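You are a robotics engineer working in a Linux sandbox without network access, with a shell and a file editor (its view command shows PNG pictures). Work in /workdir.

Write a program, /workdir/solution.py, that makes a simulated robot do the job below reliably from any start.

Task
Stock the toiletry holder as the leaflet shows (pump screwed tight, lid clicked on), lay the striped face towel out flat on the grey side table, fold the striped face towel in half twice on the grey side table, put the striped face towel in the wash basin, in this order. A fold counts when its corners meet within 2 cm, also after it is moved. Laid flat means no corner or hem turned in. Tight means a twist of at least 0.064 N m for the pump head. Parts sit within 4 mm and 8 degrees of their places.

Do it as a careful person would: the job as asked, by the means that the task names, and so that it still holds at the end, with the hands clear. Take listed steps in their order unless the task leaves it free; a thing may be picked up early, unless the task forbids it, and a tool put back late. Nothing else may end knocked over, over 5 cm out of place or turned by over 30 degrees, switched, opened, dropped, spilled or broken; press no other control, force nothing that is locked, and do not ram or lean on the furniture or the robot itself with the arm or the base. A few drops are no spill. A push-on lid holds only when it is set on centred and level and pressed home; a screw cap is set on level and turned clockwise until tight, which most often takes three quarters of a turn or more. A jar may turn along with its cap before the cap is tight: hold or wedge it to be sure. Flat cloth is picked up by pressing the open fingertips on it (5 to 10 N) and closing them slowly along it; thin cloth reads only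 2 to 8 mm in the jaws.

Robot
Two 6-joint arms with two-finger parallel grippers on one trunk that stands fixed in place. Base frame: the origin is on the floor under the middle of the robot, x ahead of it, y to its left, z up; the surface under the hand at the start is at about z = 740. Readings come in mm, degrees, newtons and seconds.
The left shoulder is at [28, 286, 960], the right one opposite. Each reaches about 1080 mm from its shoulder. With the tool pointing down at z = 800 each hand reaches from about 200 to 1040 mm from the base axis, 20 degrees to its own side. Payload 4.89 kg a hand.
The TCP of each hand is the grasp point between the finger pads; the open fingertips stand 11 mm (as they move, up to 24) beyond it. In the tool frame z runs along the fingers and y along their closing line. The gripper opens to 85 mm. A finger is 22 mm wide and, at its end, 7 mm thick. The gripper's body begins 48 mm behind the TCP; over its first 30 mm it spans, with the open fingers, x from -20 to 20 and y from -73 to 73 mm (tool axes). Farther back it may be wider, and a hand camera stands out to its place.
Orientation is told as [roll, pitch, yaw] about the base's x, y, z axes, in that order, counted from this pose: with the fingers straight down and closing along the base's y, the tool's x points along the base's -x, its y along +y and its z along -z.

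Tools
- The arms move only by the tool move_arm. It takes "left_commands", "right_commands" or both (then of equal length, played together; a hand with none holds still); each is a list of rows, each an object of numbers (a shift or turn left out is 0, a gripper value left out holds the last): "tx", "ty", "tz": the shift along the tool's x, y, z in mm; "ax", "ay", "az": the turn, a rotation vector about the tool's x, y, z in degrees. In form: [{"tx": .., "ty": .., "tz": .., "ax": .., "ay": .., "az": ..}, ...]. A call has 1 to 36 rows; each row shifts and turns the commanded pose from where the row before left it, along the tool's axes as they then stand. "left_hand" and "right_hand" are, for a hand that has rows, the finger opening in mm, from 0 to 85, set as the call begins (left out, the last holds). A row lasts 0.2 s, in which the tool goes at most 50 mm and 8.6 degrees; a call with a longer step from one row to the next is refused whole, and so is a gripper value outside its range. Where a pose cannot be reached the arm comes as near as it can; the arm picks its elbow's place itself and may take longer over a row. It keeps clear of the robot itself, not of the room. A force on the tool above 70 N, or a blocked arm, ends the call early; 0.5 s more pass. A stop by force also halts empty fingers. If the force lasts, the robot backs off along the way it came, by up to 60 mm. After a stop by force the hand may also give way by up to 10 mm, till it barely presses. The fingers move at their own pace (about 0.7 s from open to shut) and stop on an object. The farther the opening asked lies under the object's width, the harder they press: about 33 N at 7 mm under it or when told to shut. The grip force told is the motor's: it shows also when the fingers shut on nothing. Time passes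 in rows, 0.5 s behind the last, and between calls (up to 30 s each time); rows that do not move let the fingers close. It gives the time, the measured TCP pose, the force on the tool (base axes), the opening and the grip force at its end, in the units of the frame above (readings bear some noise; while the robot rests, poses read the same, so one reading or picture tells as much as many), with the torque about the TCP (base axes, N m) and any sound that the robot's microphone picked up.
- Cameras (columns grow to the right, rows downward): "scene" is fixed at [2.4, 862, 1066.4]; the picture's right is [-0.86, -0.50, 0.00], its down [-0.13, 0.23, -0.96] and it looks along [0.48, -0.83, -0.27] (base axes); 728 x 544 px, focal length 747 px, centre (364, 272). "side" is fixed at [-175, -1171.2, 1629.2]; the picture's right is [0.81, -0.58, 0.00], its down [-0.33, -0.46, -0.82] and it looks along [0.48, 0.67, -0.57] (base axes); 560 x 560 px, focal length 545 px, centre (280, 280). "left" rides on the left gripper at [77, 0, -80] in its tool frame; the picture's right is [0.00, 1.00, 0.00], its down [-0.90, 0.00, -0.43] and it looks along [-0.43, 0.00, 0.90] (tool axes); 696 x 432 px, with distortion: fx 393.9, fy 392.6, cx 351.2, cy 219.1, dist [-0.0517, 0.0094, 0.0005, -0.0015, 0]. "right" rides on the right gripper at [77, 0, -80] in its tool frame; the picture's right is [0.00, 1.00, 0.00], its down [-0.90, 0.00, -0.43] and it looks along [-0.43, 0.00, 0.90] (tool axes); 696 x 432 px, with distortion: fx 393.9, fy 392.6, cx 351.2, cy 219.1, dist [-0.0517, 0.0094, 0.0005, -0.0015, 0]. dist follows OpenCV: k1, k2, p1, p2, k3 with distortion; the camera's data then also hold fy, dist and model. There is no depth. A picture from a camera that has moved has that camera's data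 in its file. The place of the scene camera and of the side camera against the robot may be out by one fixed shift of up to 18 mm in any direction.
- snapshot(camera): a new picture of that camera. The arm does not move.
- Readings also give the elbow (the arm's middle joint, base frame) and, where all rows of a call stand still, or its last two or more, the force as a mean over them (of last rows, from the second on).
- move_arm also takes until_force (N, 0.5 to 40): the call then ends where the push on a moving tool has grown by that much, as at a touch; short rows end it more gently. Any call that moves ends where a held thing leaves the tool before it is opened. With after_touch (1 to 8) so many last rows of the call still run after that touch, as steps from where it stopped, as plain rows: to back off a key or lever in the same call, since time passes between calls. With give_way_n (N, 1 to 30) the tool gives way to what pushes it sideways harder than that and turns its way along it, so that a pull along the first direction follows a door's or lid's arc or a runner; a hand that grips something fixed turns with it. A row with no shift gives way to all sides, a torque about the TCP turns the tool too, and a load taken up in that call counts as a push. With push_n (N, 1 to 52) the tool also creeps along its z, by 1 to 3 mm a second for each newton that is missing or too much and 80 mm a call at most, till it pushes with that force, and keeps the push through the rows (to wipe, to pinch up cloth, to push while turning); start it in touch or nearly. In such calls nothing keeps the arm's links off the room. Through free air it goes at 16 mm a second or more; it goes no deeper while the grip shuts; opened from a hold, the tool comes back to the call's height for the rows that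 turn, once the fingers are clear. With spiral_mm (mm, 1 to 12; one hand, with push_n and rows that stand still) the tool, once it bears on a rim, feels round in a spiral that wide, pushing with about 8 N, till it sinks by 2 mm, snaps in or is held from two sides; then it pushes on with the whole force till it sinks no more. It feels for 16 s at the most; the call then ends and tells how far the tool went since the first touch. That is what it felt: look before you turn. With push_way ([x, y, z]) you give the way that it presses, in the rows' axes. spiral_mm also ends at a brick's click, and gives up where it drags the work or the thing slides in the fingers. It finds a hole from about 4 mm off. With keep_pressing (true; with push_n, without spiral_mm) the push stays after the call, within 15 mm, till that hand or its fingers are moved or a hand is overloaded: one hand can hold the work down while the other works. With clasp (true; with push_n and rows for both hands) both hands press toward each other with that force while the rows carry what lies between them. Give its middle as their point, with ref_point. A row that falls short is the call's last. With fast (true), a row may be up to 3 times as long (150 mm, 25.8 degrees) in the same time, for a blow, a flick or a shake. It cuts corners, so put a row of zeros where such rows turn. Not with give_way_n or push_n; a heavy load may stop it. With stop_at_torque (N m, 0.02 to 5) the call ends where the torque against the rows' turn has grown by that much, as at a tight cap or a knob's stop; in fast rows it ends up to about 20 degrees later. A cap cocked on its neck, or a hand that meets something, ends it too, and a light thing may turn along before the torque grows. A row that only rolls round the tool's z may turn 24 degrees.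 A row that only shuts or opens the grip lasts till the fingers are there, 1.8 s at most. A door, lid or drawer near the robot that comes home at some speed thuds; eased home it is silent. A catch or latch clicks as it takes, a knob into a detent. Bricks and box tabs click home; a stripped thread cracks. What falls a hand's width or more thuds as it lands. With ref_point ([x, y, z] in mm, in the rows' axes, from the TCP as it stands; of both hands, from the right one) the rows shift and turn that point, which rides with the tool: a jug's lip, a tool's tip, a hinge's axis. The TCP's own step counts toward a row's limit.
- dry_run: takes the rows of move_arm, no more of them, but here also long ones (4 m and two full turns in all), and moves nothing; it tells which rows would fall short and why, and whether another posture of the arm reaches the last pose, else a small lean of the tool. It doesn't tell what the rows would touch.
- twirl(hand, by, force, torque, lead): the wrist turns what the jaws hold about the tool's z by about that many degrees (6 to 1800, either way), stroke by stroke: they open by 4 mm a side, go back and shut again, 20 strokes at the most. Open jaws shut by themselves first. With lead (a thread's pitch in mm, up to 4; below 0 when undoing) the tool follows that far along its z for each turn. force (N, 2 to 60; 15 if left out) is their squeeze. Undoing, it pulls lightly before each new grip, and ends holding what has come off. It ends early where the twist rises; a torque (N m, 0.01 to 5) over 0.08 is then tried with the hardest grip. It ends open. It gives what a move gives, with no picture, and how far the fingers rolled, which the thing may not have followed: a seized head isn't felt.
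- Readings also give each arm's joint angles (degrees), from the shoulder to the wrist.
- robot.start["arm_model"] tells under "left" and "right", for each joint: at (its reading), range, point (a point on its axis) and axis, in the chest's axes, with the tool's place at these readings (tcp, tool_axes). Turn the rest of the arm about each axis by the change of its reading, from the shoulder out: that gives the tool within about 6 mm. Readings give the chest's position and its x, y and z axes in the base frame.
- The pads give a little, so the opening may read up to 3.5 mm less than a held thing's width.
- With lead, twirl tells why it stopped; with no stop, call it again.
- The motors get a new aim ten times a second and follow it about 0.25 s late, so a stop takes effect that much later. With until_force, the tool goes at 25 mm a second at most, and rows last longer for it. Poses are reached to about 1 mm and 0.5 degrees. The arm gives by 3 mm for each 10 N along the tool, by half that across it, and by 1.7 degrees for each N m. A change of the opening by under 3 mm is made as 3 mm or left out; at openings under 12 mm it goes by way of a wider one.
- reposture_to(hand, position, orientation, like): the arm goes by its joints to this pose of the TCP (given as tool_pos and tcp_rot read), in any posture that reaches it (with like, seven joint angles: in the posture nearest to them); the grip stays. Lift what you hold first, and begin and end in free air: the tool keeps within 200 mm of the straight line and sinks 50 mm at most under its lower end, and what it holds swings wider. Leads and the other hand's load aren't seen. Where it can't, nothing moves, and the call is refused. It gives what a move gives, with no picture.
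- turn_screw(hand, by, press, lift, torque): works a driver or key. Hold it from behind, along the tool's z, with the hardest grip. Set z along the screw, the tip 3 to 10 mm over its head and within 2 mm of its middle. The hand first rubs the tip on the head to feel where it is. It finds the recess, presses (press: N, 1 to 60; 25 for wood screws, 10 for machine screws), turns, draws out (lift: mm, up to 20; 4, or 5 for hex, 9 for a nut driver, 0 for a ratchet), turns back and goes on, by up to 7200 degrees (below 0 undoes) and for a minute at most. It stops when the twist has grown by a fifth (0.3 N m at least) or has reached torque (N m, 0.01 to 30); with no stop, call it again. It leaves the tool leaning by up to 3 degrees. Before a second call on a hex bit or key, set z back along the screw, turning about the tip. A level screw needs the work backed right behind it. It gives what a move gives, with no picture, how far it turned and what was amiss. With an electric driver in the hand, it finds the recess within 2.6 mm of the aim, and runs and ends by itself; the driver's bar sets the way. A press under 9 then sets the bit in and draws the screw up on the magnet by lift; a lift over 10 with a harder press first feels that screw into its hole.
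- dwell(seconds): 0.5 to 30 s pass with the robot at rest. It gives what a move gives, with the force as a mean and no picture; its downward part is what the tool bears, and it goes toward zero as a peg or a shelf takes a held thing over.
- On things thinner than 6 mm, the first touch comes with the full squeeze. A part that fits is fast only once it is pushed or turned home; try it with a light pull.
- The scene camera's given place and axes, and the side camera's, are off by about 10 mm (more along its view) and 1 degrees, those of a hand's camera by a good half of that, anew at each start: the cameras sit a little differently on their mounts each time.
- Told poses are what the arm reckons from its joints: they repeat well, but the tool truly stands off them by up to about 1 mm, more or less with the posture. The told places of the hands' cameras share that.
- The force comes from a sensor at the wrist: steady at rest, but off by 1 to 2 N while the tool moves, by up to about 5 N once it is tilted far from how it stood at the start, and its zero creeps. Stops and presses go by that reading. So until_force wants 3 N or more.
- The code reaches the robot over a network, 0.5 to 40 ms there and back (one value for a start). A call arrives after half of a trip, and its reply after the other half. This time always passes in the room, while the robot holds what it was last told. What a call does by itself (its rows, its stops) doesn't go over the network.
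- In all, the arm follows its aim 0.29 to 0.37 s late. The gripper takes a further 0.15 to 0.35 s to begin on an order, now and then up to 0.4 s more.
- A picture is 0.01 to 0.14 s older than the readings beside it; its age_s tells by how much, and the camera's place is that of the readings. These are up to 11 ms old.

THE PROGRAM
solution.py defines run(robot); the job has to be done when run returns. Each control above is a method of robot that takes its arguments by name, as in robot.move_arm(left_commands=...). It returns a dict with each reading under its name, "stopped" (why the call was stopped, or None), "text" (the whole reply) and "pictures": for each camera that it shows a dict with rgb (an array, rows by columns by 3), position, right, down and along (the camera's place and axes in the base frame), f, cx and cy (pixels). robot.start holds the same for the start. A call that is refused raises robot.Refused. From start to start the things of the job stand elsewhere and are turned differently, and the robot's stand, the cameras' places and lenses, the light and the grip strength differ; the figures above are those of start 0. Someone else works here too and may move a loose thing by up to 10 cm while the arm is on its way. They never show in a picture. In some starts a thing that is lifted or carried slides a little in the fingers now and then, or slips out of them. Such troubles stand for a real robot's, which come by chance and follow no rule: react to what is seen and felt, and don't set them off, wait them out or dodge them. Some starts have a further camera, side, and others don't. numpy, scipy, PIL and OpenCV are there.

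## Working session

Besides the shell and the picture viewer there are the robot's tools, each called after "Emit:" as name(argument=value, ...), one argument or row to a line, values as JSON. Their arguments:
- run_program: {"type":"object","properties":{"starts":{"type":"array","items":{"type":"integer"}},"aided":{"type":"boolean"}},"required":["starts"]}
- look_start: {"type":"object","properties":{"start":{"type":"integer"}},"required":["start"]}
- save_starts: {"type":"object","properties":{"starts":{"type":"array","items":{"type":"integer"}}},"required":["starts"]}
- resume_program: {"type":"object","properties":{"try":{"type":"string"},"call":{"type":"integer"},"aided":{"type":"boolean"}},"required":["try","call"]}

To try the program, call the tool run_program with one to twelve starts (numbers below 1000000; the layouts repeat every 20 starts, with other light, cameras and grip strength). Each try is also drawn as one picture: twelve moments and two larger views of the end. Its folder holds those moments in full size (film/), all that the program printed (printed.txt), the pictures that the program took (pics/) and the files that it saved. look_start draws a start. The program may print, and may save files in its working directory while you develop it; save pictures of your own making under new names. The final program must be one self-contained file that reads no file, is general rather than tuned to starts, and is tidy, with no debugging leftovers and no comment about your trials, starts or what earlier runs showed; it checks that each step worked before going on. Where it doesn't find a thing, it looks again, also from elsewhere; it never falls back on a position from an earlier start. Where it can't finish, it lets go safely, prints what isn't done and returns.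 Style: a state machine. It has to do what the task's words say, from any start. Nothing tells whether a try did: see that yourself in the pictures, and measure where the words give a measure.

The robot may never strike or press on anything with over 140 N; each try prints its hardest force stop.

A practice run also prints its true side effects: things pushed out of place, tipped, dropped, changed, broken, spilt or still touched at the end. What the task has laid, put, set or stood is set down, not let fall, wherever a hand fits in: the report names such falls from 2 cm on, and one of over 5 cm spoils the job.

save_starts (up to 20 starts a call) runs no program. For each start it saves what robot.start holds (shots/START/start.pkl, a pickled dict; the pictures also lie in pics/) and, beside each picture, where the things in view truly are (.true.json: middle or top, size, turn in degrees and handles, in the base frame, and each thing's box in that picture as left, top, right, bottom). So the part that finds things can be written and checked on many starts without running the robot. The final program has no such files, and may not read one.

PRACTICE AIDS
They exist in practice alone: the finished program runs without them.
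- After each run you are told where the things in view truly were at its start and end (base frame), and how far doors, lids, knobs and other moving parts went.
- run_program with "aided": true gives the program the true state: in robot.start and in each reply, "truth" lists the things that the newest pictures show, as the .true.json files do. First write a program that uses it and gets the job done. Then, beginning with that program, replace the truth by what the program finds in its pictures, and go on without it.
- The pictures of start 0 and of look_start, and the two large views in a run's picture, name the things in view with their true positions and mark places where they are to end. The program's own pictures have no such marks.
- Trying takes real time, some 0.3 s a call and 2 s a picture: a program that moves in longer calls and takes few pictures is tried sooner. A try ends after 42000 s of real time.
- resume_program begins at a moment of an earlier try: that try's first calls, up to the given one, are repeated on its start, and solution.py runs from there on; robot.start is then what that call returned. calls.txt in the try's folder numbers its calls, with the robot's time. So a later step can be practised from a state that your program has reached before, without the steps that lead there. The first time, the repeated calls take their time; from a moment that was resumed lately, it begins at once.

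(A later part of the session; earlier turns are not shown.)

```bash
cd /workdir && cat prog/00_head.py prog/10_shapes.py prog/20_vision.py
```

```text
"""Stocks the toiletry holder, lays the face towel flat, folds it twice and puts it in the basin.

Lengths are in mm, angles in degrees and forces in N. A pose is a 4 x 4 matrix in the base frame.
"""
import collections
import contextlib
import functools
import itertools
import math

import cv2
import numpy as np
from scipy.ndimage import gaussian_filter1d, minimum_filter1d
from scipy.optimize import least_squares
from scipy.spatial.transform import Rotation


# ---------------------------------------------------------------------------------------------
# Geometry
# ---------------------------------------------------------------------------------------------

X, Y, Z = np.eye(3)


def vec(*values):
    return np.array(values, float)


def norm(v):
    return np.linalg.norm(v, axis=-1)


def unit(v):
    return v / np.maximum(norm(v), 1e-9)[..., None]


def frame(axes=np.eye(3), origin=(0, 0, 0)):
    pose = np.eye(4)
    pose[:3, :3], pose[:3, 3] = axes, origin
    return pose


def shift(offset):
    return frame(origin=offset)


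def turn(rotation_vector, about=np.zeros(3)):
    axes = cv2.Rodrigues(np.radians(np.asarray(rotation_vector, float)))[0]
    return frame(axes, about - axes @ about)


def inverse(pose):
    return frame(pose[:3, :3].T, -pose[:3, :3].T @ pose[:3, 3])


def place_of(pose):
    return pose[:3, 3]


def carry(pose, points):
    return np.asarray(points, float) @ pose[:3, :3].T + pose[:3, 3]


def turn_between(first, second):
    """The rotation vector, in the first pose's axes, that leads to the second pose's axes."""
    return np.degrees(Rotation.from_matrix(first[:3, :3].T @ second[:3, :3]).as_rotvec())


def angle_between(u, v):
    return math.degrees(math.acos(np.clip(unit(u) @ unit(v), -1, 1)))


def heading(direction):
    return math.degrees(math.atan2(direction[1], direction[0]))


def wrapped(angle):
    return (angle + 180) % 360 - 180


def tool_pose(position, yaw=0.0, pitch=0.0):
    """With no yaw and pitch, the fingers point down and close along the base's y."""
    return shift(position) @ turn(yaw * Z) @ turn((180 + pitch) * Y)


# ---------------------------------------------------------------------------------------------
# Shapes: every thing is a union of upright prisms with rounded corners
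# ---------------------------------------------------------------------------------------------

def block(length, width, low, high, x=0.0, y=0.0, corner=0.0, wall=0.0, soft=0.0):
    """A prism: hollow if it has a wall, its upper and lower edges rounded by `soft`."""
    return [x, y, (low + high) / 2, length / 2, width / 2, (high - low) / 2, corner, wall, soft]


def drum(diameter, low, high, **more):
    return block(diameter, diameter, low, high, corner=diameter / 2, **more)


def prism_distance(prisms, points):
    """Signed distance of points, given from the prisms' middles."""
    corner, wall, soft = prisms[..., 6], prisms[..., 7], prisms[..., 8]
    over = np.abs(points) - prisms[..., 3:6]

    def outside(a, b, radius):
        a, b = a + radius, b + radius
        return np.hypot(np.maximum(a, 0), np.maximum(b, 0)) + np.minimum(np.maximum(a, b), 0) - radius

    flat = outside(over[..., 0], over[..., 1], corner)
    flat = np.where(wall > 0, np.abs(flat + wall / 2) - wall / 2, flat)
    return outside(flat, over[..., 2], soft)


def ring(hx, hy, corner, step):
    """Points and outward normals along a rounded rectangle."""
    points, normals = [], []
    for quarter, (half, reach) in enumerate([(hy, hx), (hx, hy)] * 2):
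        axes = turn(90 * quarter * Z)[:3, :3]
        straight, count = half - corner, round(2 * (half - corner) / step)
        for k in range(count):
            points.append(axes @ vec(reach, straight * ((2 * k + 1) / count - 1), 0))
            normals.append(axes @ X)
        count = round(math.pi / 2 * corner / step)
        for k in range(count):
            angle = math.pi / 2 * (k + 0.5) / count
            normal = vec(math.cos(angle), math.sin(angle), 0)
            points.append(axes @ (vec(reach - corner, straight, 0) + corner * normal))
            normals.append(axes @ normal)
    return np.reshape(points, (-1, 3)), np.reshape(normals, (-1, 3))


class Shape:
    def __init__(self, *prisms, step=2.5):
        self.prisms = np.array(prisms, float)
        self.step = step
        self.low = (self.prisms[:, :3] - self.prisms[:, 3:6]).min(0)
        self.high = (self.prisms[:, :3] + self.prisms[:, 3:6]).max(0)
        self.middle = (self.low + self.high) / 2

    def distance(self, points):
        return prism_distance(self.prisms, points[..., None, :] - self.prisms[:, :3]).min(-1)

    def wires(self):
        """Points along all edges: place, direction and the radius of the edge's rounding."""
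        rows = []
        for x, y, z, hx, hy, hz, corner, wall, soft in self.prisms:
            for inset in [soft] + [wall] * (1 if wall else 0):
                points, normals = ring(hx - inset, hy - inset, max(corner - inset, 0), self.step)
                for height in (z - hz + soft, z + hz - soft):
                    rows += [(*(p + (x, y, height)), *np.cross(Z, n), soft) for p, n in zip(points, normals)]
            for cx, cy in {(sx * (hx - corner), sy * (hy - corner)) for sx in (-1, 1) for sy in (-1, 1)}:
                for height in np.arange(z - hz + soft + self.step / 2, z + hz - soft, self.step):
                    rows.append((x + cx, y + cy, height, *Z, corner))
        return np.array(rows)

    def outline(self, eye):
        """Points and directions of the edges and silhouettes that an eye may see."""
        points, along, radius = self.wires[:, :3], self.wires[:, 3:6], self.wires[:, 6:]
        sight = eye - points
        sight -= along * np.sum(sight * along, 1, keepdims=True)
        sine = np.minimum(radius / norm(sight)[:, None], 1)
        sight = unit(sight)
        points = points + radius * sine * sight
        aside = radius * np.sqrt(1 - sine ** 2) * np.cross(along, sight)
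        rounded = radius[:, 0] > 0
        points, along = np.vstack([points + aside, (points - aside)[rounded]]), np.vstack([along, along[rounded]])
        outside = self.distance(points) > -0.02
        return points[outside], along[outside]

    def shell(self, gap, count):
        """Points spread at random, `gap` outside the surface."""
        points = np.random.default_rng(0).uniform(self.low - gap - 1, self.high + gap + 1, (60000, 3))
        return points[np.abs(self.distance(points) - gap) < 0.5][:count]


class Bodies:
    """Shapes at their poses, for tests of sight and of clearance."""

    def __init__(self, placed):
        self.prisms = np.vstack([shape.prisms for shape, _ in placed])
        self.axes = np.array([pose[:3, :3] for shape, pose in placed for _ in shape.prisms])
        self.middles = np.vstack([carry(pose, shape.prisms[:, :3]) for shape, pose in placed])

    def local(self, points):
        return (points - self.middles[:, None]) @ self.axes

    def gaps(self, points):
        """How near the points come to each prism; 25 for all that are farther."""
        local = self.local(points)
        prism, point = np.nonzero(np.all(np.abs(local) < self.prisms[:, None, 3:6] + 25, -1))
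        gaps = np.full(len(self.prisms), 25.0)
        np.minimum.at(gaps, prism, prism_distance(self.prisms[prism], local[prism, point]))
        return gaps

    def hide(self, points, eye):
        """Which of the points the bodies hide from the eye."""
        start = self.local(points)
        way = self.local(eye[None]) - start + 1e-9
        half = self.prisms[:, None, 3:6] - 0.3
        first, second = (-half - start) / way, (half - start) / way
        enter = np.maximum(np.minimum(first, second).max(-1), 0)
        leave = np.minimum(np.maximum(first, second).min(-1), 1)
        prism, point = np.nonzero(enter < leave)
        steps = np.linspace(enter[prism, point], leave[prism, point], 20)[..., None]
        depth = prism_distance(self.prisms[prism], start[prism, point] + steps * way[prism, point])
        hidden = np.zeros(len(points), bool)
        hidden[point[depth.min(0) < -0.35]] = True
        return hidden


def finger_reach(opening):
    """How far the fingertips stand beyond the TCP: they swing forward as they close."""
    return math.sqrt(57.15 ** 2 - (opening / 2 - 5.3) ** 2) - 32.4


def hand_shape(opening, camera=True):
    tip, half = finger_reach(opening), opening / 2
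    prisms = [block(40, 2 * min(half + 61, 73), -78, tip - 74), drum(80, -300, -78)]
    for side in (-1, 1):
        prisms += [block(22, 8, tip - 38, tip, y=side * (half + 4)),
                   block(27, 22, tip - 50, tip - 38, y=side * (half + 12)),
                   block(36, 44, tip - 74, tip - 50, y=side * (half + 14))]
    if camera:
        prisms += [block(50, 46, -112, -68, x=81), block(50, 24, -140, -100, x=55)]
    return Shape(*prisms)


# ---------------------------------------------------------------------------------------------
# Pictures, and fitting shapes to their edges
# ---------------------------------------------------------------------------------------------

OUT_OF_SIGHT = -1.0  # in place of the share of a thing's edges that were found


class View:
    """A hand camera's picture. `mount` is the camera's true pose, in its told axes, from the TCP."""

    def __init__(self, picture, tool, opening, mount=None):
        self.rgb = np.ascontiguousarray(picture['rgb'], np.uint8)
        self.focal = vec(picture['f'], picture.get('fy', picture['f']))
        self.centre = vec(picture['cx'], picture['cy'])
        self.lens = np.array(picture.get('dist', np.zeros(5)), float)
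        self.told = frame(np.transpose([picture[k] for k in ('right', 'down', 'along')]), place_of(tool))
        self.mount = shift(carry(inverse(self.told), picture['position'])) if mount is None else mount
        self.tool, self.opening = tool, opening
        self.size = vec(*self.rgb.shape[1::-1])

    @property
    def pose(self):
        return self.told @ self.mount

    @property
    def eye(self):
        return place_of(self.pose)

    def project(self, points):
        local = carry(inverse(self.pose), points)
        x, y = (np.clip(local[..., k] / np.maximum(local[..., 2], 1), -1.5, 1.5) for k in (0, 1))
        k1, k2, p1, p2, k3 = self.lens
        r2 = x * x + y * y
        gain = 1 + r2 * (k1 + r2 * (k2 + r2 * k3))
        return self.centre + self.focal * np.stack([x * gain + 2 * p1 * x * y + p2 * (r2 + 2 * x * x),
                                                    y * gain + 2 * p2 * x * y + p1 * (r2 + 2 * y * y)], -1)

    def rays(self, pixels):
        """Directions of sight in the camera's axes."""
        matrix = np.array([[self.focal[0], 0, self.centre[0]], [0, self.focal[1], self.centre[1]], Z])
        flat = cv2.undistortPoints(np.asarray(pixels, float).reshape(-1, 1, 2), matrix, self.lens)[:, 0]
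        return np.column_stack([flat, np.ones(len(flat))])

    def on_level(self, pixels, height):
        rays = self.rays(pixels) @ self.pose[:3, :3].T
        return self.eye + rays * (height - self.eye[2]) / np.minimum(rays[:, 2:], -1e-3)

    def clear(self):
        """The pixels that the camera's own fingers and the picture's border leave free."""
        mask = np.zeros(self.rgb.shape[:2], np.uint8)
        mask[3:-3, 3:-3] = 1
        signs = np.array(list(itertools.product((-1, 1), repeat=3)))
        for prism in hand_shape(self.opening, camera=False).prisms[2:]:
            corners = self.project(carry(self.tool, prism[:3] + signs * (prism[3:6] + 1.0)))
            cv2.fillConvexPoly(mask, cv2.convexHull(corners.round().astype(np.int32)), 0)
        return mask

    def blank(self, points):
        """Takes a thing's convex outline out of the free pixels."""
        ahead = points[carry(inverse(self.pose), points)[:, 2] > 20]
        if len(ahead) > 2:
            cv2.fillConvexPoly(self.clear, cv2.convexHull(self.project(ahead).round().astype(np.int32)), 0)

    def slopes(self):
        image = cv2.GaussianBlur(self.rgb.astype(np.float32), (0, 0), 0.6)
        return [cv2.Scharr(image, cv2.CV_32F, *order, scale=1 / 32) for order in ((1, 0), (0, 1))]

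    @staticmethod
    def read(image, pixels):
        """The image's values at any array of pixels; zero outside."""
        flat = pixels.reshape(-1, 2).astype(np.float32)
        grid = np.vstack([flat, np.zeros((256 - len(flat) % 256, 2), np.float32)]).reshape(-1, 256, 2)
        values = cv2.remap(image, grid, None, cv2.INTER_LINEAR)
        return values.reshape(-1, *image.shape[2:])[:len(flat)].reshape(pixels.shape[:-1] + image.shape[2:])

    def edges_near(self, pixels, normals, span):
        """Offsets and strengths (0 to 1) of the edges that cross each pixel's normal."""
        offsets = np.arange(-span - 1, span + 1.5)
        line = pixels[:, None] + offsets[:, None] * normals[:, None]
        gx, gy = (self.read(slope, line) for slope in self.slopes)
        nx, ny = normals[:, 0, None, None], normals[:, 1, None, None]
        across, along = norm(gx * nx + gy * ny), norm(gy * nx - gx * ny)
        before, peak, after = across[:, :-2], across[:, 1:-1], across[:, 2:]
        contrast = np.maximum(peak - 1.5 * along[:, 1:-1], 0) * (peak > before) * (peak >= after)
        between = 0.5 * (after - before) / np.maximum(2 * peak - before - after, 1e-3)
        return offsets[1:-1] + np.clip(between, -0.5, 0.5), contrast ** 2 / (contrast ** 2 + 8.0 ** 2)


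def calibrate(views):
    """Finds the camera's true mount: the rays to a feature seen in two pictures have to meet."""
    sift = cv2.SIFT_create(1500, contrastThreshold=0.02)
    features = []
    for view in views:
        grey = cv2.cvtColor(view.rgb, cv2.COLOR_RGB2GRAY)
        points, marks = sift.detectAndCompute(grey, cv2.erode(view.clear, np.ones((15, 15))))
        features.append((view.rays(np.array([p.pt for p in points]) - 0.25), marks))
    matches = [(i, j, *features[i][0][best.queryIdx], *features[j][0][best.trainIdx])
               for i, j in itertools.combinations(range(len(views)), 2)
               for best, second in cv2.BFMatcher().knnMatch(features[i][1], features[j][1], k=2)
               if best.distance < 0.7 * second.distance]
    matches = np.array(matches)
    told = np.array([view.told for view in views])

    def mount(values):
        return shift(values[3:]) @ turn(values[:3])

    def misses(values):
        first, second = ((told @ mount(values))[matches[:, k].astype(int)] for k in (0, 1))
        a = np.einsum('nij,nj->ni', first[:, :3, :3], matches[:, 2:5])
        b = np.einsum('nij,nj->ni', second[:, :3, :3], matches[:, 5:8])
        base = second[:, :3, 3] - first[:, :3, 3]
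        spread = np.hypot(norm(np.cross(a, base)), norm(np.cross(b, base))) + 1e-9
        return views[0].focal[0] * np.sum(np.cross(a, b) * base, 1) / spread

    values = vec(0, 0, 0, *place_of(views[0].mount))
    for scale in (8, 3, 1, 0.5):
        values = least_squares(misses, values, loss='cauchy', f_scale=scale).x
    return mount(values)


def share_of(result):
    return result[1]


def edge_samples(shape, pose, view, bodies, span):
    """For the shape's visible edges: how they move in the picture with its pose, and the edges found."""
    points, along = shape.outline(carry(inverse(pose), view.eye))
    points, along = carry(pose, points), along @ pose[:3, :3].T
    seen = View.read(view.clear, view.project(points)) > 0
    seen[seen] = ~bodies.hide(points[seen], view.eye)
    points, along = points[seen], along[seen]
    pixels = view.project(points)
    tangents = unit(view.project(points + along) - pixels)
    normals = np.column_stack([-tangents[:, 1], tangents[:, 0]])
    moves = np.column_stack([np.sum((view.project(points + axis) - pixels) * normals, 1) for axis in (X, Y, Z)])
    turns = np.radians(np.cross(points - carry(pose, shape.middle), moves))
    return (np.hstack([turns, moves]), *view.edges_near(pixels, normals, span))


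def fit(shape, pose, views, others=(), spans=(8, 4, 2), give=(20, 20, 20, 30, 30, 30), axes=np.eye(3)):
    """Moves a shape onto the pictures' edges; returns its pose and the share of its edges found.

    `give` is how far it is expected to turn about and shift along `axes`.
    """
    both = np.kron(np.eye(2), axes)
    stiffness = both @ np.diag(4.0 / np.square(give)) @ both.T
    moved, share = np.zeros(6), 0.0
    for span in spans:
        bodies = Bodies([(shape, pose), *others])
        samples = [edge_samples(shape, pose, view, bodies, span) for view in views]
        effect, offsets, strengths = (np.vstack(rows) for rows in zip(*samples))
        if len(effect) < 15:
            return pose, OUT_OF_SIGHT
        step = np.zeros(6)
        for blur in np.geomspace(span / 2, max(span / 5, 0.6), 10):
            votes = strengths * np.exp(-0.5 * ((offsets - (effect @ step)[:, None]) / blur) ** 2)
            total = votes.sum(1) + 0.2
            weight = votes.sum(1) / total / blur ** 2
            pull = (votes * offsets).sum(1) / total / blur ** 2
            step = np.linalg.solve(effect.T @ (weight[:, None] * effect) + stiffness,
                                   effect.T @ pull - stiffness @ moved)
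        share = votes.max(1).mean()
        moved += step
        pose = shift(step[3:]) @ turn(step[:3], carry(pose, shape.middle)) @ pose
    return pose, share
```

```bash
cd /workdir && cat prog/25_parts.py prog/30_table.py prog/35_cloth.py
```

```text
# ---------------------------------------------------------------------------------------------
# The things of the job, and finding them
# ---------------------------------------------------------------------------------------------

TABLE_TOP = 740.0
BOARD_TOP = 746.0

SHAPES = {
    'holder': Shape(block(220, 96, 0, 8), block(47.2, 47.2, 8, 35, x=-80, wall=2.7),
                    block(59, 87, 8, 14, x=-5, wall=2.5), drum(55, 8, 29.7, x=74, wall=2.5), step=3.5),
    'bottle': Shape(block(39.5, 39.5, 0, 69.5, corner=3.4, soft=3.4), drum(20.8, 69.5, 82.6, wall=2.5), step=2),
    'pump': Shape(drum(5.4, -33, 14), drum(29, 0, 18, wall=2.5), drum(28, 14, 18), drum(8.5, 18, 26.5),
                  drum(18, 26.5, 35.5), block(7.5, 21.7, 28, 34.5, y=-10.85), step=1.5),
    'dish': Shape(block(52, 80, 0, 18, wall=3), block(46, 74, 0, 12)),
    'soap': Shape(block(42, 68, 0, 22, corner=6.5, soft=6.5), step=2),
    'beaker': Shape(drum(47.3, 0, 70.2, wall=3), drum(41.2, 0, 3)),
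    'lid': Shape(drum(54.7, 0, 10.8), drum(14, 10.8, 30.2, soft=2.4), drum(4.5, 29, 30.3), step=2),
    'stand': Shape(drum(42, 0, 4), drum(17.8, 4, 49.5, wall=3.2), step=2),
    'leaflet': Shape(block(80, 470, -20, 290, x=36)),
    'board': Shape(block(320, 240, -6, 0), step=8),
    'basin': Shape(block(320, 210, 0, 50, corner=30, wall=3), step=6),
}

NOZZLE = Shape(block(7.5, 12, 28, 34.5, y=-15.7), step=1.5)

# Ranges of hue (0 to 180), saturation and brightness, in the order in which the things are sought.
COLOURS = {
    'holder': [((55, 25, 70), (92, 165, 255))],
    'beaker': [((96, 90, 30), (120, 255, 255))],
    'soap': [((140, 14, 150), (180, 150, 255)), ((0, 30, 120), (6, 150, 255))],
    'lid': [((5, 140, 130), (26, 255, 255))],
    'dish': [((0, 0, 180), (180, 45, 255))],
    'bottle': [((13, 35, 125), (40, 110, 255)), ((13, 20, 170), (40, 35, 255)), ((0, 0, 215), (180, 30, 255))],
    'pump': [((0, 0, 180), (180, 45, 255)), ((0, 10, 150), (25, 65, 255))],
}

# The least share of a thing's edges that has to be found in a survey.
LEAST_SHARE = {'holder': 0.3, 'bottle': 0.38, 'pump': 0.24, 'dish': 0.35, 'soap': 0.42, 'beaker': 0.35, 'lid': 0.38}

# The tilts at which a thing can come to rest.
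RESTING_TILTS = {'holder': (0,), 'beaker': (0, 0, 12, 90), 'soap': (0,), 'lid': (0, 12), 'dish': (0,),
                 'bottle': (0, 0, 15, 35, 90), 'pump': (0, 90, 107)}


def colour_mask(view, ranges):
    hsv = cv2.cvtColor(cv2.GaussianBlur(view.rgb, (0, 0), 0.8), cv2.COLOR_RGB2HSV)
    mask = np.max([cv2.inRange(hsv, low, high) for low, high in ranges], 0)
    return cv2.morphologyEx(mask, cv2.MORPH_CLOSE, np.ones((7, 7))) > 0


class Finder:
    """Finds things near a place from several views: first by their colour, then by their edges."""

    CELL = 3.0

    def __init__(self, views, centre, reach):
        self.views = views
        self.corner = vec(centre[0] - reach, centre[1] - reach, TABLE_TOP - 6)
        counts = (int(2 * reach / self.CELL),) * 2 + (48,)
        self.points = (self.corner + self.CELL * np.moveaxis(np.indices(counts), 0, -1)).astype(np.float32)
        self.pixels = []
        for view in views:
            column, row = np.moveaxis(np.clip(view.project(self.points).round(), 0, view.size - 1), -1, 0)
            self.pixels.append((row * view.size[0] + column).astype(np.int32))
        self.seen = sum(view.clear.ravel()[pixels] for view, pixels in zip(views, self.pixels))

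    def votes(self, name, others):
        """For each cell, how well the views agree that it has the thing's colour."""
        hits = sum((colour_mask(view, COLOURS[name]) * view.clear).ravel()[pixels]
                   for view, pixels in zip(self.views, self.pixels))
        votes = (hits / np.maximum(self.seen, 2).astype(np.float32)) ** 2
        likely = np.nonzero(votes > 0.1)
        for shape, pose in others:
            local = carry(inverse(pose), self.points[likely])
            inside = np.all((local > shape.low - (2, 2, 12)) & (local < shape.high + (2, 2, 12)), 1)
            votes[tuple(index[inside] for index in likely)] = 0
        return votes

    def blobs(self, shape, votes):
        """Places where a patch of about the shape's size has its colour."""
        size = np.mean(shape.high[:2] - shape.low[:2]) / self.CELL
        flat = cv2.GaussianBlur(votes[:, :, 4:7 + int(0.6 * shape.high[2] / self.CELL)].mean(2), (0, 0), size / 4)
        lead = flat - cv2.GaussianBlur(flat, (0, 0), size * 0.7)
        peaks = np.argwhere((lead == cv2.dilate(lead, np.ones((int(size / 2) * 2 + 1,) * 2))) & (lead > 0.02))
        return [self.points[i, j, 0] for i, j in sorted(peaks, key=lambda peak: -lead[tuple(peak)])[:7]]

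    def guesses(self, name, votes, blob):
        """Poses near a blob that put the thing's surface on its colour and its surroundings off it."""
        shape, random = SHAPES[name], np.random.default_rng(1)
        skin, halo = shape.shell(-0.5, 110) - shape.middle, shape.shell(9, 70) - shape.middle

        def merit(turns, middles):
            points = np.vstack([skin, halo]) @ turns.transpose(0, 2, 1) + middles[:, None]
            cells = np.clip(((points - self.corner) / self.CELL + 0.5).astype(int), 0, np.array(votes.shape) - 1)
            found = votes[cells[..., 0], cells[..., 1], cells[..., 2]]
            foot = points[:, :len(skin), 2].min(1)
            return (found[:, :len(skin)].mean(1) - 0.7 * found[:, len(skin):].mean(1)
                    - 0.03 * np.maximum(TABLE_TOP - foot, 0) - 0.01 * np.maximum(foot - BOARD_TOP - 3, 0))

        angles = random.uniform(0, 360, (1200 * len(RESTING_TILTS[name]), 3))
        angles[:, 1] = random.choice(RESTING_TILTS[name], len(angles))
        turns = Rotation.from_euler('ZYZ', angles, degrees=True).as_matrix()
        middles = blob + random.normal(0, norm(shape.high - shape.low) / 9, (len(angles), 3))
        middles[:, 2] = BOARD_TOP - (turns[:, 2] @ skin.T).min(1)
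        merits = merit(turns, middles)
        best = np.argsort(-merits)[:40]
        turns, middles, merits = turns[best], middles[best], merits[best]
        sway = vec(1, 1, 1) if max(RESTING_TILTS[name]) > 20 else vec(0.2, 0.2, 1)
        for size in np.geomspace(6, 1, 70):
            nudges = Rotation.from_rotvec(random.normal(0, 1.5 * size, (len(best), 3)) * sway, degrees=True)
            new_turns, new_middles = nudges.as_matrix() @ turns, middles + random.normal(0, size / 2, middles.shape)
            new_merits = merit(new_turns, new_middles)
            gain = new_merits > merits
            turns[gain], middles[gain], merits[gain] = new_turns[gain], new_middles[gain], new_merits[gain]
        guesses = []
        for k in np.argsort(-merits):
            pose = frame(turns[k], middles[k]) @ shift(-shape.middle)
            if len(guesses) < 6 and all(shape.distance(carry(inverse(other) @ pose, skin + shape.middle)).max() > 5
                                        for _, other in guesses):
                guesses.append((merits[k], pose))
        return guesses

    def find(self, name, others):
        """The thing's pose and the share of its edges that were found."""
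        shape, votes = SHAPES[name], self.votes(name, others)
        best, best_share = None, 0.0
        guesses = [self.guesses(name, votes, blob) for blob in self.blobs(shape, votes)]
        for merit, guess in sorted(itertools.chain(*guesses), key=lambda guess: -guess[0]):
            if best_share > 0.52 or merit < 0.15:
                break
            for half in (0, 180) if name == 'holder' else (0,):
                pose, share = fit(shape, guess @ turn(half * Z), self.views, others, spans=(12, 6, 3, 2))
                in_sight = sum(View.read(view.clear, view.project(carry(pose, shape.middle))) for view in self.views)
                if share > best_share and in_sight > 1:
                    best, best_share = pose, share
        if best is None:
            return None, 0.0
        if name == 'pump':
            best = turn_nozzle(best, self.views, others)
        return fit(shape, best, self.views, others, spans=(4, 2))


def turn_nozzle(pump, views, others):
    """The pump's pose, rolled about its axis to where the pictures show its nozzle."""
    def support(pose):
        bodies, total = Bodies([(SHAPES['pump'], pose), *others]), 0.0
        for view in views:
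            _, offsets, strengths = edge_samples(NOZZLE, pose, view, bodies, 3)
            total += np.sum((strengths * np.exp(-0.5 * (offsets / 1.5) ** 2)).max(1) - 0.35)
        return total

    return max((pump @ turn(roll * Z) for roll in range(0, 360, 8)), key=support)


# ---------------------------------------------------------------------------------------------
# The table seen from above
# ---------------------------------------------------------------------------------------------

TABLE_SIZE = vec(690, 990)
LEAFLET_WIDTH = 420.0

GREY = [((0, 0, 25), (180, 80, 255))]
DULL = [((0, 0, 0), (180, 100, 200))]
PINK = [((150, 35, 70), (180, 170, 255)), ((0, 35, 70), (8, 170, 255))]
GREEN = [((55, 120, 20), (92, 255, 170))]
YELLOW = [((13, 125, 60), (30, 255, 255))]

MAP_CELL = 2.5
MAP_POINTS = np.stack(np.meshgrid(np.arange(100, 1150, MAP_CELL), np.arange(-750, 750, MAP_CELL), [0.0],
                                  indexing='ij'), -1)[:, :, 0].astype(np.float32)


def map_of(views, height, feature, points=MAP_POINTS):
    """The mean of a feature of the pictures over a level plane; NaN where no picture shows it."""
    total, count = 0.0, 0.0
    for view in views:
        pixels = view.project(points + height * Z).astype(np.float32)
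        seen = cv2.remap(view.clear, pixels, None, cv2.INTER_NEAREST)
        total += seen * cv2.remap(feature(view).astype(np.float32), pixels, None, cv2.INTER_LINEAR)
        count += seen
    return np.where(count > 0, total / np.maximum(count, 1), np.nan).astype(np.float32)


def brightness(view):
    return 4 * np.log(view.rgb.max(2) + 10.0)


def coloured(ranges):
    return lambda view: colour_mask(view, ranges)


def within(pose, half_sizes):
    """The cells of the map that lie in a rectangle."""
    return np.all(np.abs(carry(inverse(pose), MAP_POINTS)[..., :2]) < half_sizes, -1)


def match_outline(plan, points, normals, yaws, allowed, height):
    """The pose at which the map is most often higher inside an outline than outside, and how often."""
    rows, columns = np.nonzero(allowed)
    margin = 260
    padded = np.pad(plan, margin, constant_values=np.nan)

    def window(offset):
        i, j = np.round(offset[:2] / MAP_CELL).astype(int) + margin
        return padded[rows.min() + i:rows.max() + i + 1, columns.min() + j:columns.max() + j + 1]

    best = (None, 0.0)
    for yaw in yaws:
        inner, outer = (carry(turn(yaw * Z), points + side * normals) for side in (-3.5, 3.5))
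        score = sum(np.nan_to_num(np.clip(window(a) - window(b), -1, 1)) for a, b in zip(inner, outer))
        score = cv2.GaussianBlur(score, (3, 3), 0)[rows - rows.min(), columns - columns.min()] / len(points)
        k = score.argmax()
        if score[k] > best[1]:
            best = (shift(MAP_POINTS[rows[k], columns[k]] + height * Z) @ turn(yaw * Z), score[k])
    return best


def find_table(views):
    plan = map_of(views, TABLE_TOP, coloured(GREY))
    return match_outline(plan, *ring(*TABLE_SIZE / 2, 0, 12), [0], within(shift((630, 0, 0)), (250, 300)), TABLE_TOP)


def board_guesses(views, table):
    """Likely poses of the dark board, the best first."""
    plan = -map_of(views, BOARD_TOP, brightness)
    plan[~(map_of(views, BOARD_TOP, coloured(DULL)) > 0.7) | ~within(table, TABLE_SIZE / 2 + 10)] = np.nan
    allowed = within(table @ shift((-70, 300, 0)), (135, 130))
    for _ in range(5):
        pose, _ = match_outline(plan, *ring(160, 120, 0, 20), range(-30, 31, 2), allowed, BOARD_TOP)
        if pose is None:
            return
        yield fit(SHAPES['board'], pose, views, spans=(5, 3), give=(0.02, 0.02, 1, 3, 3, 0.1))[0]
        allowed &= ~within(pose, (12, 12))


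def find_board(views, table, others):
    """The poses of the board and of the pump's stand, which is part of it."""
    for board in board_guesses(views, table):
        stand, share = fit(SHAPES['stand'], board @ shift((-20, 6, 0)), views, others,
                           give=(0.05, 0.05, 0.1, 10, 10, 0.5))
        if share > 0.35:
            return board, stand
    return None


def find_basin(views, table):
    plan = map_of(views, TABLE_TOP + 50, coloured(PINK))
    pose, _ = match_outline(plan, *ring(160, 105, 30, 20), range(-39, 40, 3),
                            within(table @ shift((-50, -320, 0)), (250, 200)), TABLE_TOP)
    if pose is None:
        return None, 0.0
    return max((fit(SHAPES['basin'], pose @ shift((x, y, 0)), views, spans=(10, 5, 3, 2),
                    give=(0.02, 0.02, 10, 30, 30, 0.2)) for x in (-12, 0, 12) for y in (-24, -12, 0, 12)),
               key=share_of)


def find_leaflet(views, table):
    """The leaflet's pose, at the middle of its foot. It stands on the table and leans back."""
    plan = map_of(views, TABLE_TOP, brightness)
    half = LEAFLET_WIDTH / 2
    points = [(0, y, 0) for y in np.arange(-half + 5, half, 10)] + [(x, y, 0) for x in (8, 16, 24) for y in (-half, half)]
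    normals = [-X if x == 0 else np.sign(y) * Y for x, y, _ in points]
    foot, _ = match_outline(plan, np.array(points), np.array(normals), range(-20, 21),
                            within(table @ shift((120, 0, 0)), (200, 140)), TABLE_TOP)
    return foot @ turn(18 * Y)


def find_heap(views, table, ranges):
    """The middle and the radius of the largest heap of cloth of a colour on the table."""
    mask = (map_of(views, TABLE_TOP + 15, coloured(ranges)) > 0.6) & within(table, TABLE_SIZE / 2 - 10)
    count, labels, stats, _ = cv2.connectedComponentsWithStats(cv2.erode(mask.astype(np.uint8), np.ones((5, 5))))
    if count < 2 or stats[1:, cv2.CC_STAT_AREA].max() < 600:
        return None
    points = MAP_POINTS[labels == 1 + stats[1:, cv2.CC_STAT_AREA].argmax()]
    (x, y), radius = cv2.minEnclosingCircle(np.ascontiguousarray(points[:, :2]))
    return vec(x, y, TABLE_TOP), radius


def surroundings(table, board, heaps):
    """Rough shapes of what stands around the parts: both tables, the board, heaps of cloth."""
    placed = [(Shape(block(*TABLE_SIZE, -60, 0), block(1400, 600, -60, 44, y=TABLE_SIZE[1] / 2 + 325)), table),
              (SHAPES['board'], board)]
    for middle, radius, height in heaps:
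        placed.append((Shape(drum(1.5 * radius, 0, 35, soft=15), drum(radius, 0, height, soft=30)), shift(middle)))
    return placed



# ---------------------------------------------------------------------------------------------
# The towel's outline
# ---------------------------------------------------------------------------------------------

TOWEL_LENGTH, TOWEL_WIDTH = 418.0, 278.0
CLOTH_TOP, FOLDED_TOP, PACKET_TOP = TABLE_TOP + 3, TABLE_TOP + 10, TABLE_TOP + 16
FOLDED_SIZE, PACKET_SIZE = (141, 421), (147, 196)  # the yellow outline, folded once and twice
STRIPE_NOTCH = 7.0  # how far the outline dips in at the end of a white stripe

# A point of the outline, the direction into the cloth, and whether it is a corner that lies flat and free.
Tip = collections.namedtuple('Tip', 'place inward plain')


def yellowness(view):
    red, green, blue = np.moveaxis(cv2.GaussianBlur(view.rgb.astype(np.float32), (0, 0), 0.7), 2, 0)
    return np.clip(((green - blue) / (red + 20) - 0.24) * 8 + 0.5, 0, 1) * (red > green)


def disc(diameter):
    return cv2.getStructuringElement(cv2.MORPH_ELLIPSE, (diameter, diameter))


def across(direction):
    return np.cross(Z, direction)


class Loop:
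    """A closed line: points a millimetre apart, anticlockwise."""

    def __init__(self, points):
        closed = np.vstack([points, points[:1]])
        run = np.cumsum(norm(closed - np.vstack([points[:1], points])))
        even = np.column_stack([np.interp(np.arange(0, run[-1] + 0.5), run, axis) for axis in closed.T])
        self.points = gaussian_filter1d(even, 1.5, axis=0, mode='wrap')

    def stretch(self, index, first, last):
        return self.points[np.arange(index + first, index + last) % len(self.points)]

    def nearest(self, point):
        return int(norm((self.points - point)[:, :2]).argmin())

    def wedge(self, index, reach):
        """The direction inward at a point, and the angle that the line makes there."""
        before, after = (unit(self.stretch(index, *ends).mean(0) - self.points[index])
                         for ends in ((-reach, -8), (8, reach)))
        inward = unit(across(after - before))
        return inward, angle_between(before, inward) + angle_between(after, inward)

    def corner(self, index):
        """Where the straight stretches before and after a point meet."""
        sides = [self.stretch(index, *ends)[:, :2] for ends in ((-40, -7), (7, 40))]
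        normals = np.array([np.linalg.svd(side - side.mean(0))[2][1] for side in sides])
        levels = [normal @ side.mean(0) for normal, side in zip(normals, sides)]
        pull = 1e-3 * np.eye(2)
        place = np.linalg.solve(normals.T @ normals + pull, normals.T @ levels + pull @ self.points[index, :2])
        return vec(*place, self.points[index, 2])


class Outline(Loop):
    """The towel's outline on a level plane. It is `whole` if the pictures show all of it."""

    def __init__(self, views, area, height):
        origin, size = vec(*area[0], 0), np.subtract(*area[::-1]).astype(int)
        cells = np.moveaxis(np.indices((*size, 1)), 0, -1)[:, :, 0]
        share = map_of(views, height, yellowness, (origin + cells).astype(np.float32))
        mask = cv2.morphologyEx((share > 0.65).astype(np.uint8), cv2.MORPH_OPEN, disc(3))
        mask = cv2.morphologyEx(np.pad(mask, 40), cv2.MORPH_CLOSE, disc(35 if height == CLOTH_TOP else 61))[40:-40, 40:-40]
        contours, _ = cv2.findContours(mask, cv2.RETR_EXTERNAL, cv2.CHAIN_APPROX_NONE)
        contour = max(contours, key=cv2.contourArea, default=np.zeros((1, 1, 2), np.int32))

        def placed(line):
            return origin + np.column_stack([line[:, 0, 1], line[:, 0, 0], np.full(len(line), height)])

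        super().__init__(placed(contour))
        self.hull = Loop(placed(contour[np.sort(cv2.convexHull(contour, returnPoints=False)[:, 0])]))
        unseen = cv2.dilate(np.isnan(share).astype(np.uint8), disc(7))
        self.area = cv2.contourArea(contour)
        self.whole = self.area > 8000 and not unseen[contour[:, 0, 1], contour[:, 0, 0]].any()
        self.middle, self.views = (self.points.min(0) + self.points.max(0)) / 2, views
        depth = cv2.distanceTransform(mask, cv2.DIST_L2, 3)
        self.core = origin + (*np.unravel_index(depth.argmax(), depth.shape), height)

    def tip(self, point):
        index = self.nearest(point)
        (inward, angle), corner = self.wedge(index, 30), self.corner(index)
        rays = np.array([turn(way * Z)[:3, :3] @ inward for way in range(-39, 40, 3)])
        fan = corner + 7 * inward + np.arange(32)[:, None, None] * rays
        yellow, shades = (map_of(self.views, 0, feature, fan) for feature in (yellowness, brightness))
        plain = abs(angle - 98) < 18 and norm(corner - self.points[index]) < 6 and yellow.min() > 0.8 and np.ptp(shades) < 0.7
        return Tip(corner if plain else self.points[index], inward, bool(plain))

    def tips(self):
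        """The places where the outline stands out sharply."""
        angles = np.array([self.hull.wedge(index, 22)[1] for index in range(len(self.hull.points))])
        sharpest = (angles == minimum_filter1d(angles, 41, mode='wrap')) & (angles < 145)
        return [self.tip(point) for point in self.hull.points[sharpest]]

    def corners(self):
        """The corners of a four-sided outline: near left, near right, far right, far left."""
        slant = (cv2.minAreaRect(self.points[:, :2].astype(np.float32))[2] + 45) % 90 - 45
        return np.array([self.corner(int((self.points @ turn((slant + way) * Z)[:3, 0]).argmax()))
                         for way in (135, -135, -45, 45)])

    def size(self):
        return sorted(cv2.minAreaRect(self.points[:, :2].astype(np.float32))[1])

    def measures(self, size, slack):
        """Whether the outline is a rectangle of about that size."""
        return self.whole and np.abs(np.subtract(self.size(), size)).max() < slack and self.area > 0.83 * np.prod(self.size())

    def unevenness(self):
        """How far the outline strays from that of the towel lying flat, at the most."""
        ideal = ring(TOWEL_WIDTH / 2, TOWEL_LENGTH / 2, 0, 1)[0]
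        corners = self.corners()
        pose = shift(corners.mean(0)) @ turn(heading(corners[2:].sum(0) - corners[:2].sum(0)) * Z)
        beyond = (np.abs(carry(inverse(pose), self.points)[:, :2]) - (TOWEL_WIDTH / 2, TOWEL_LENGTH / 2)).max(1)
        missed = norm(carry(pose, ideal)[::2, None] - self.hull.points).min(1)
        return max(beyond.max(), -beyond.min() - STRIPE_NOTCH, missed.max())
```

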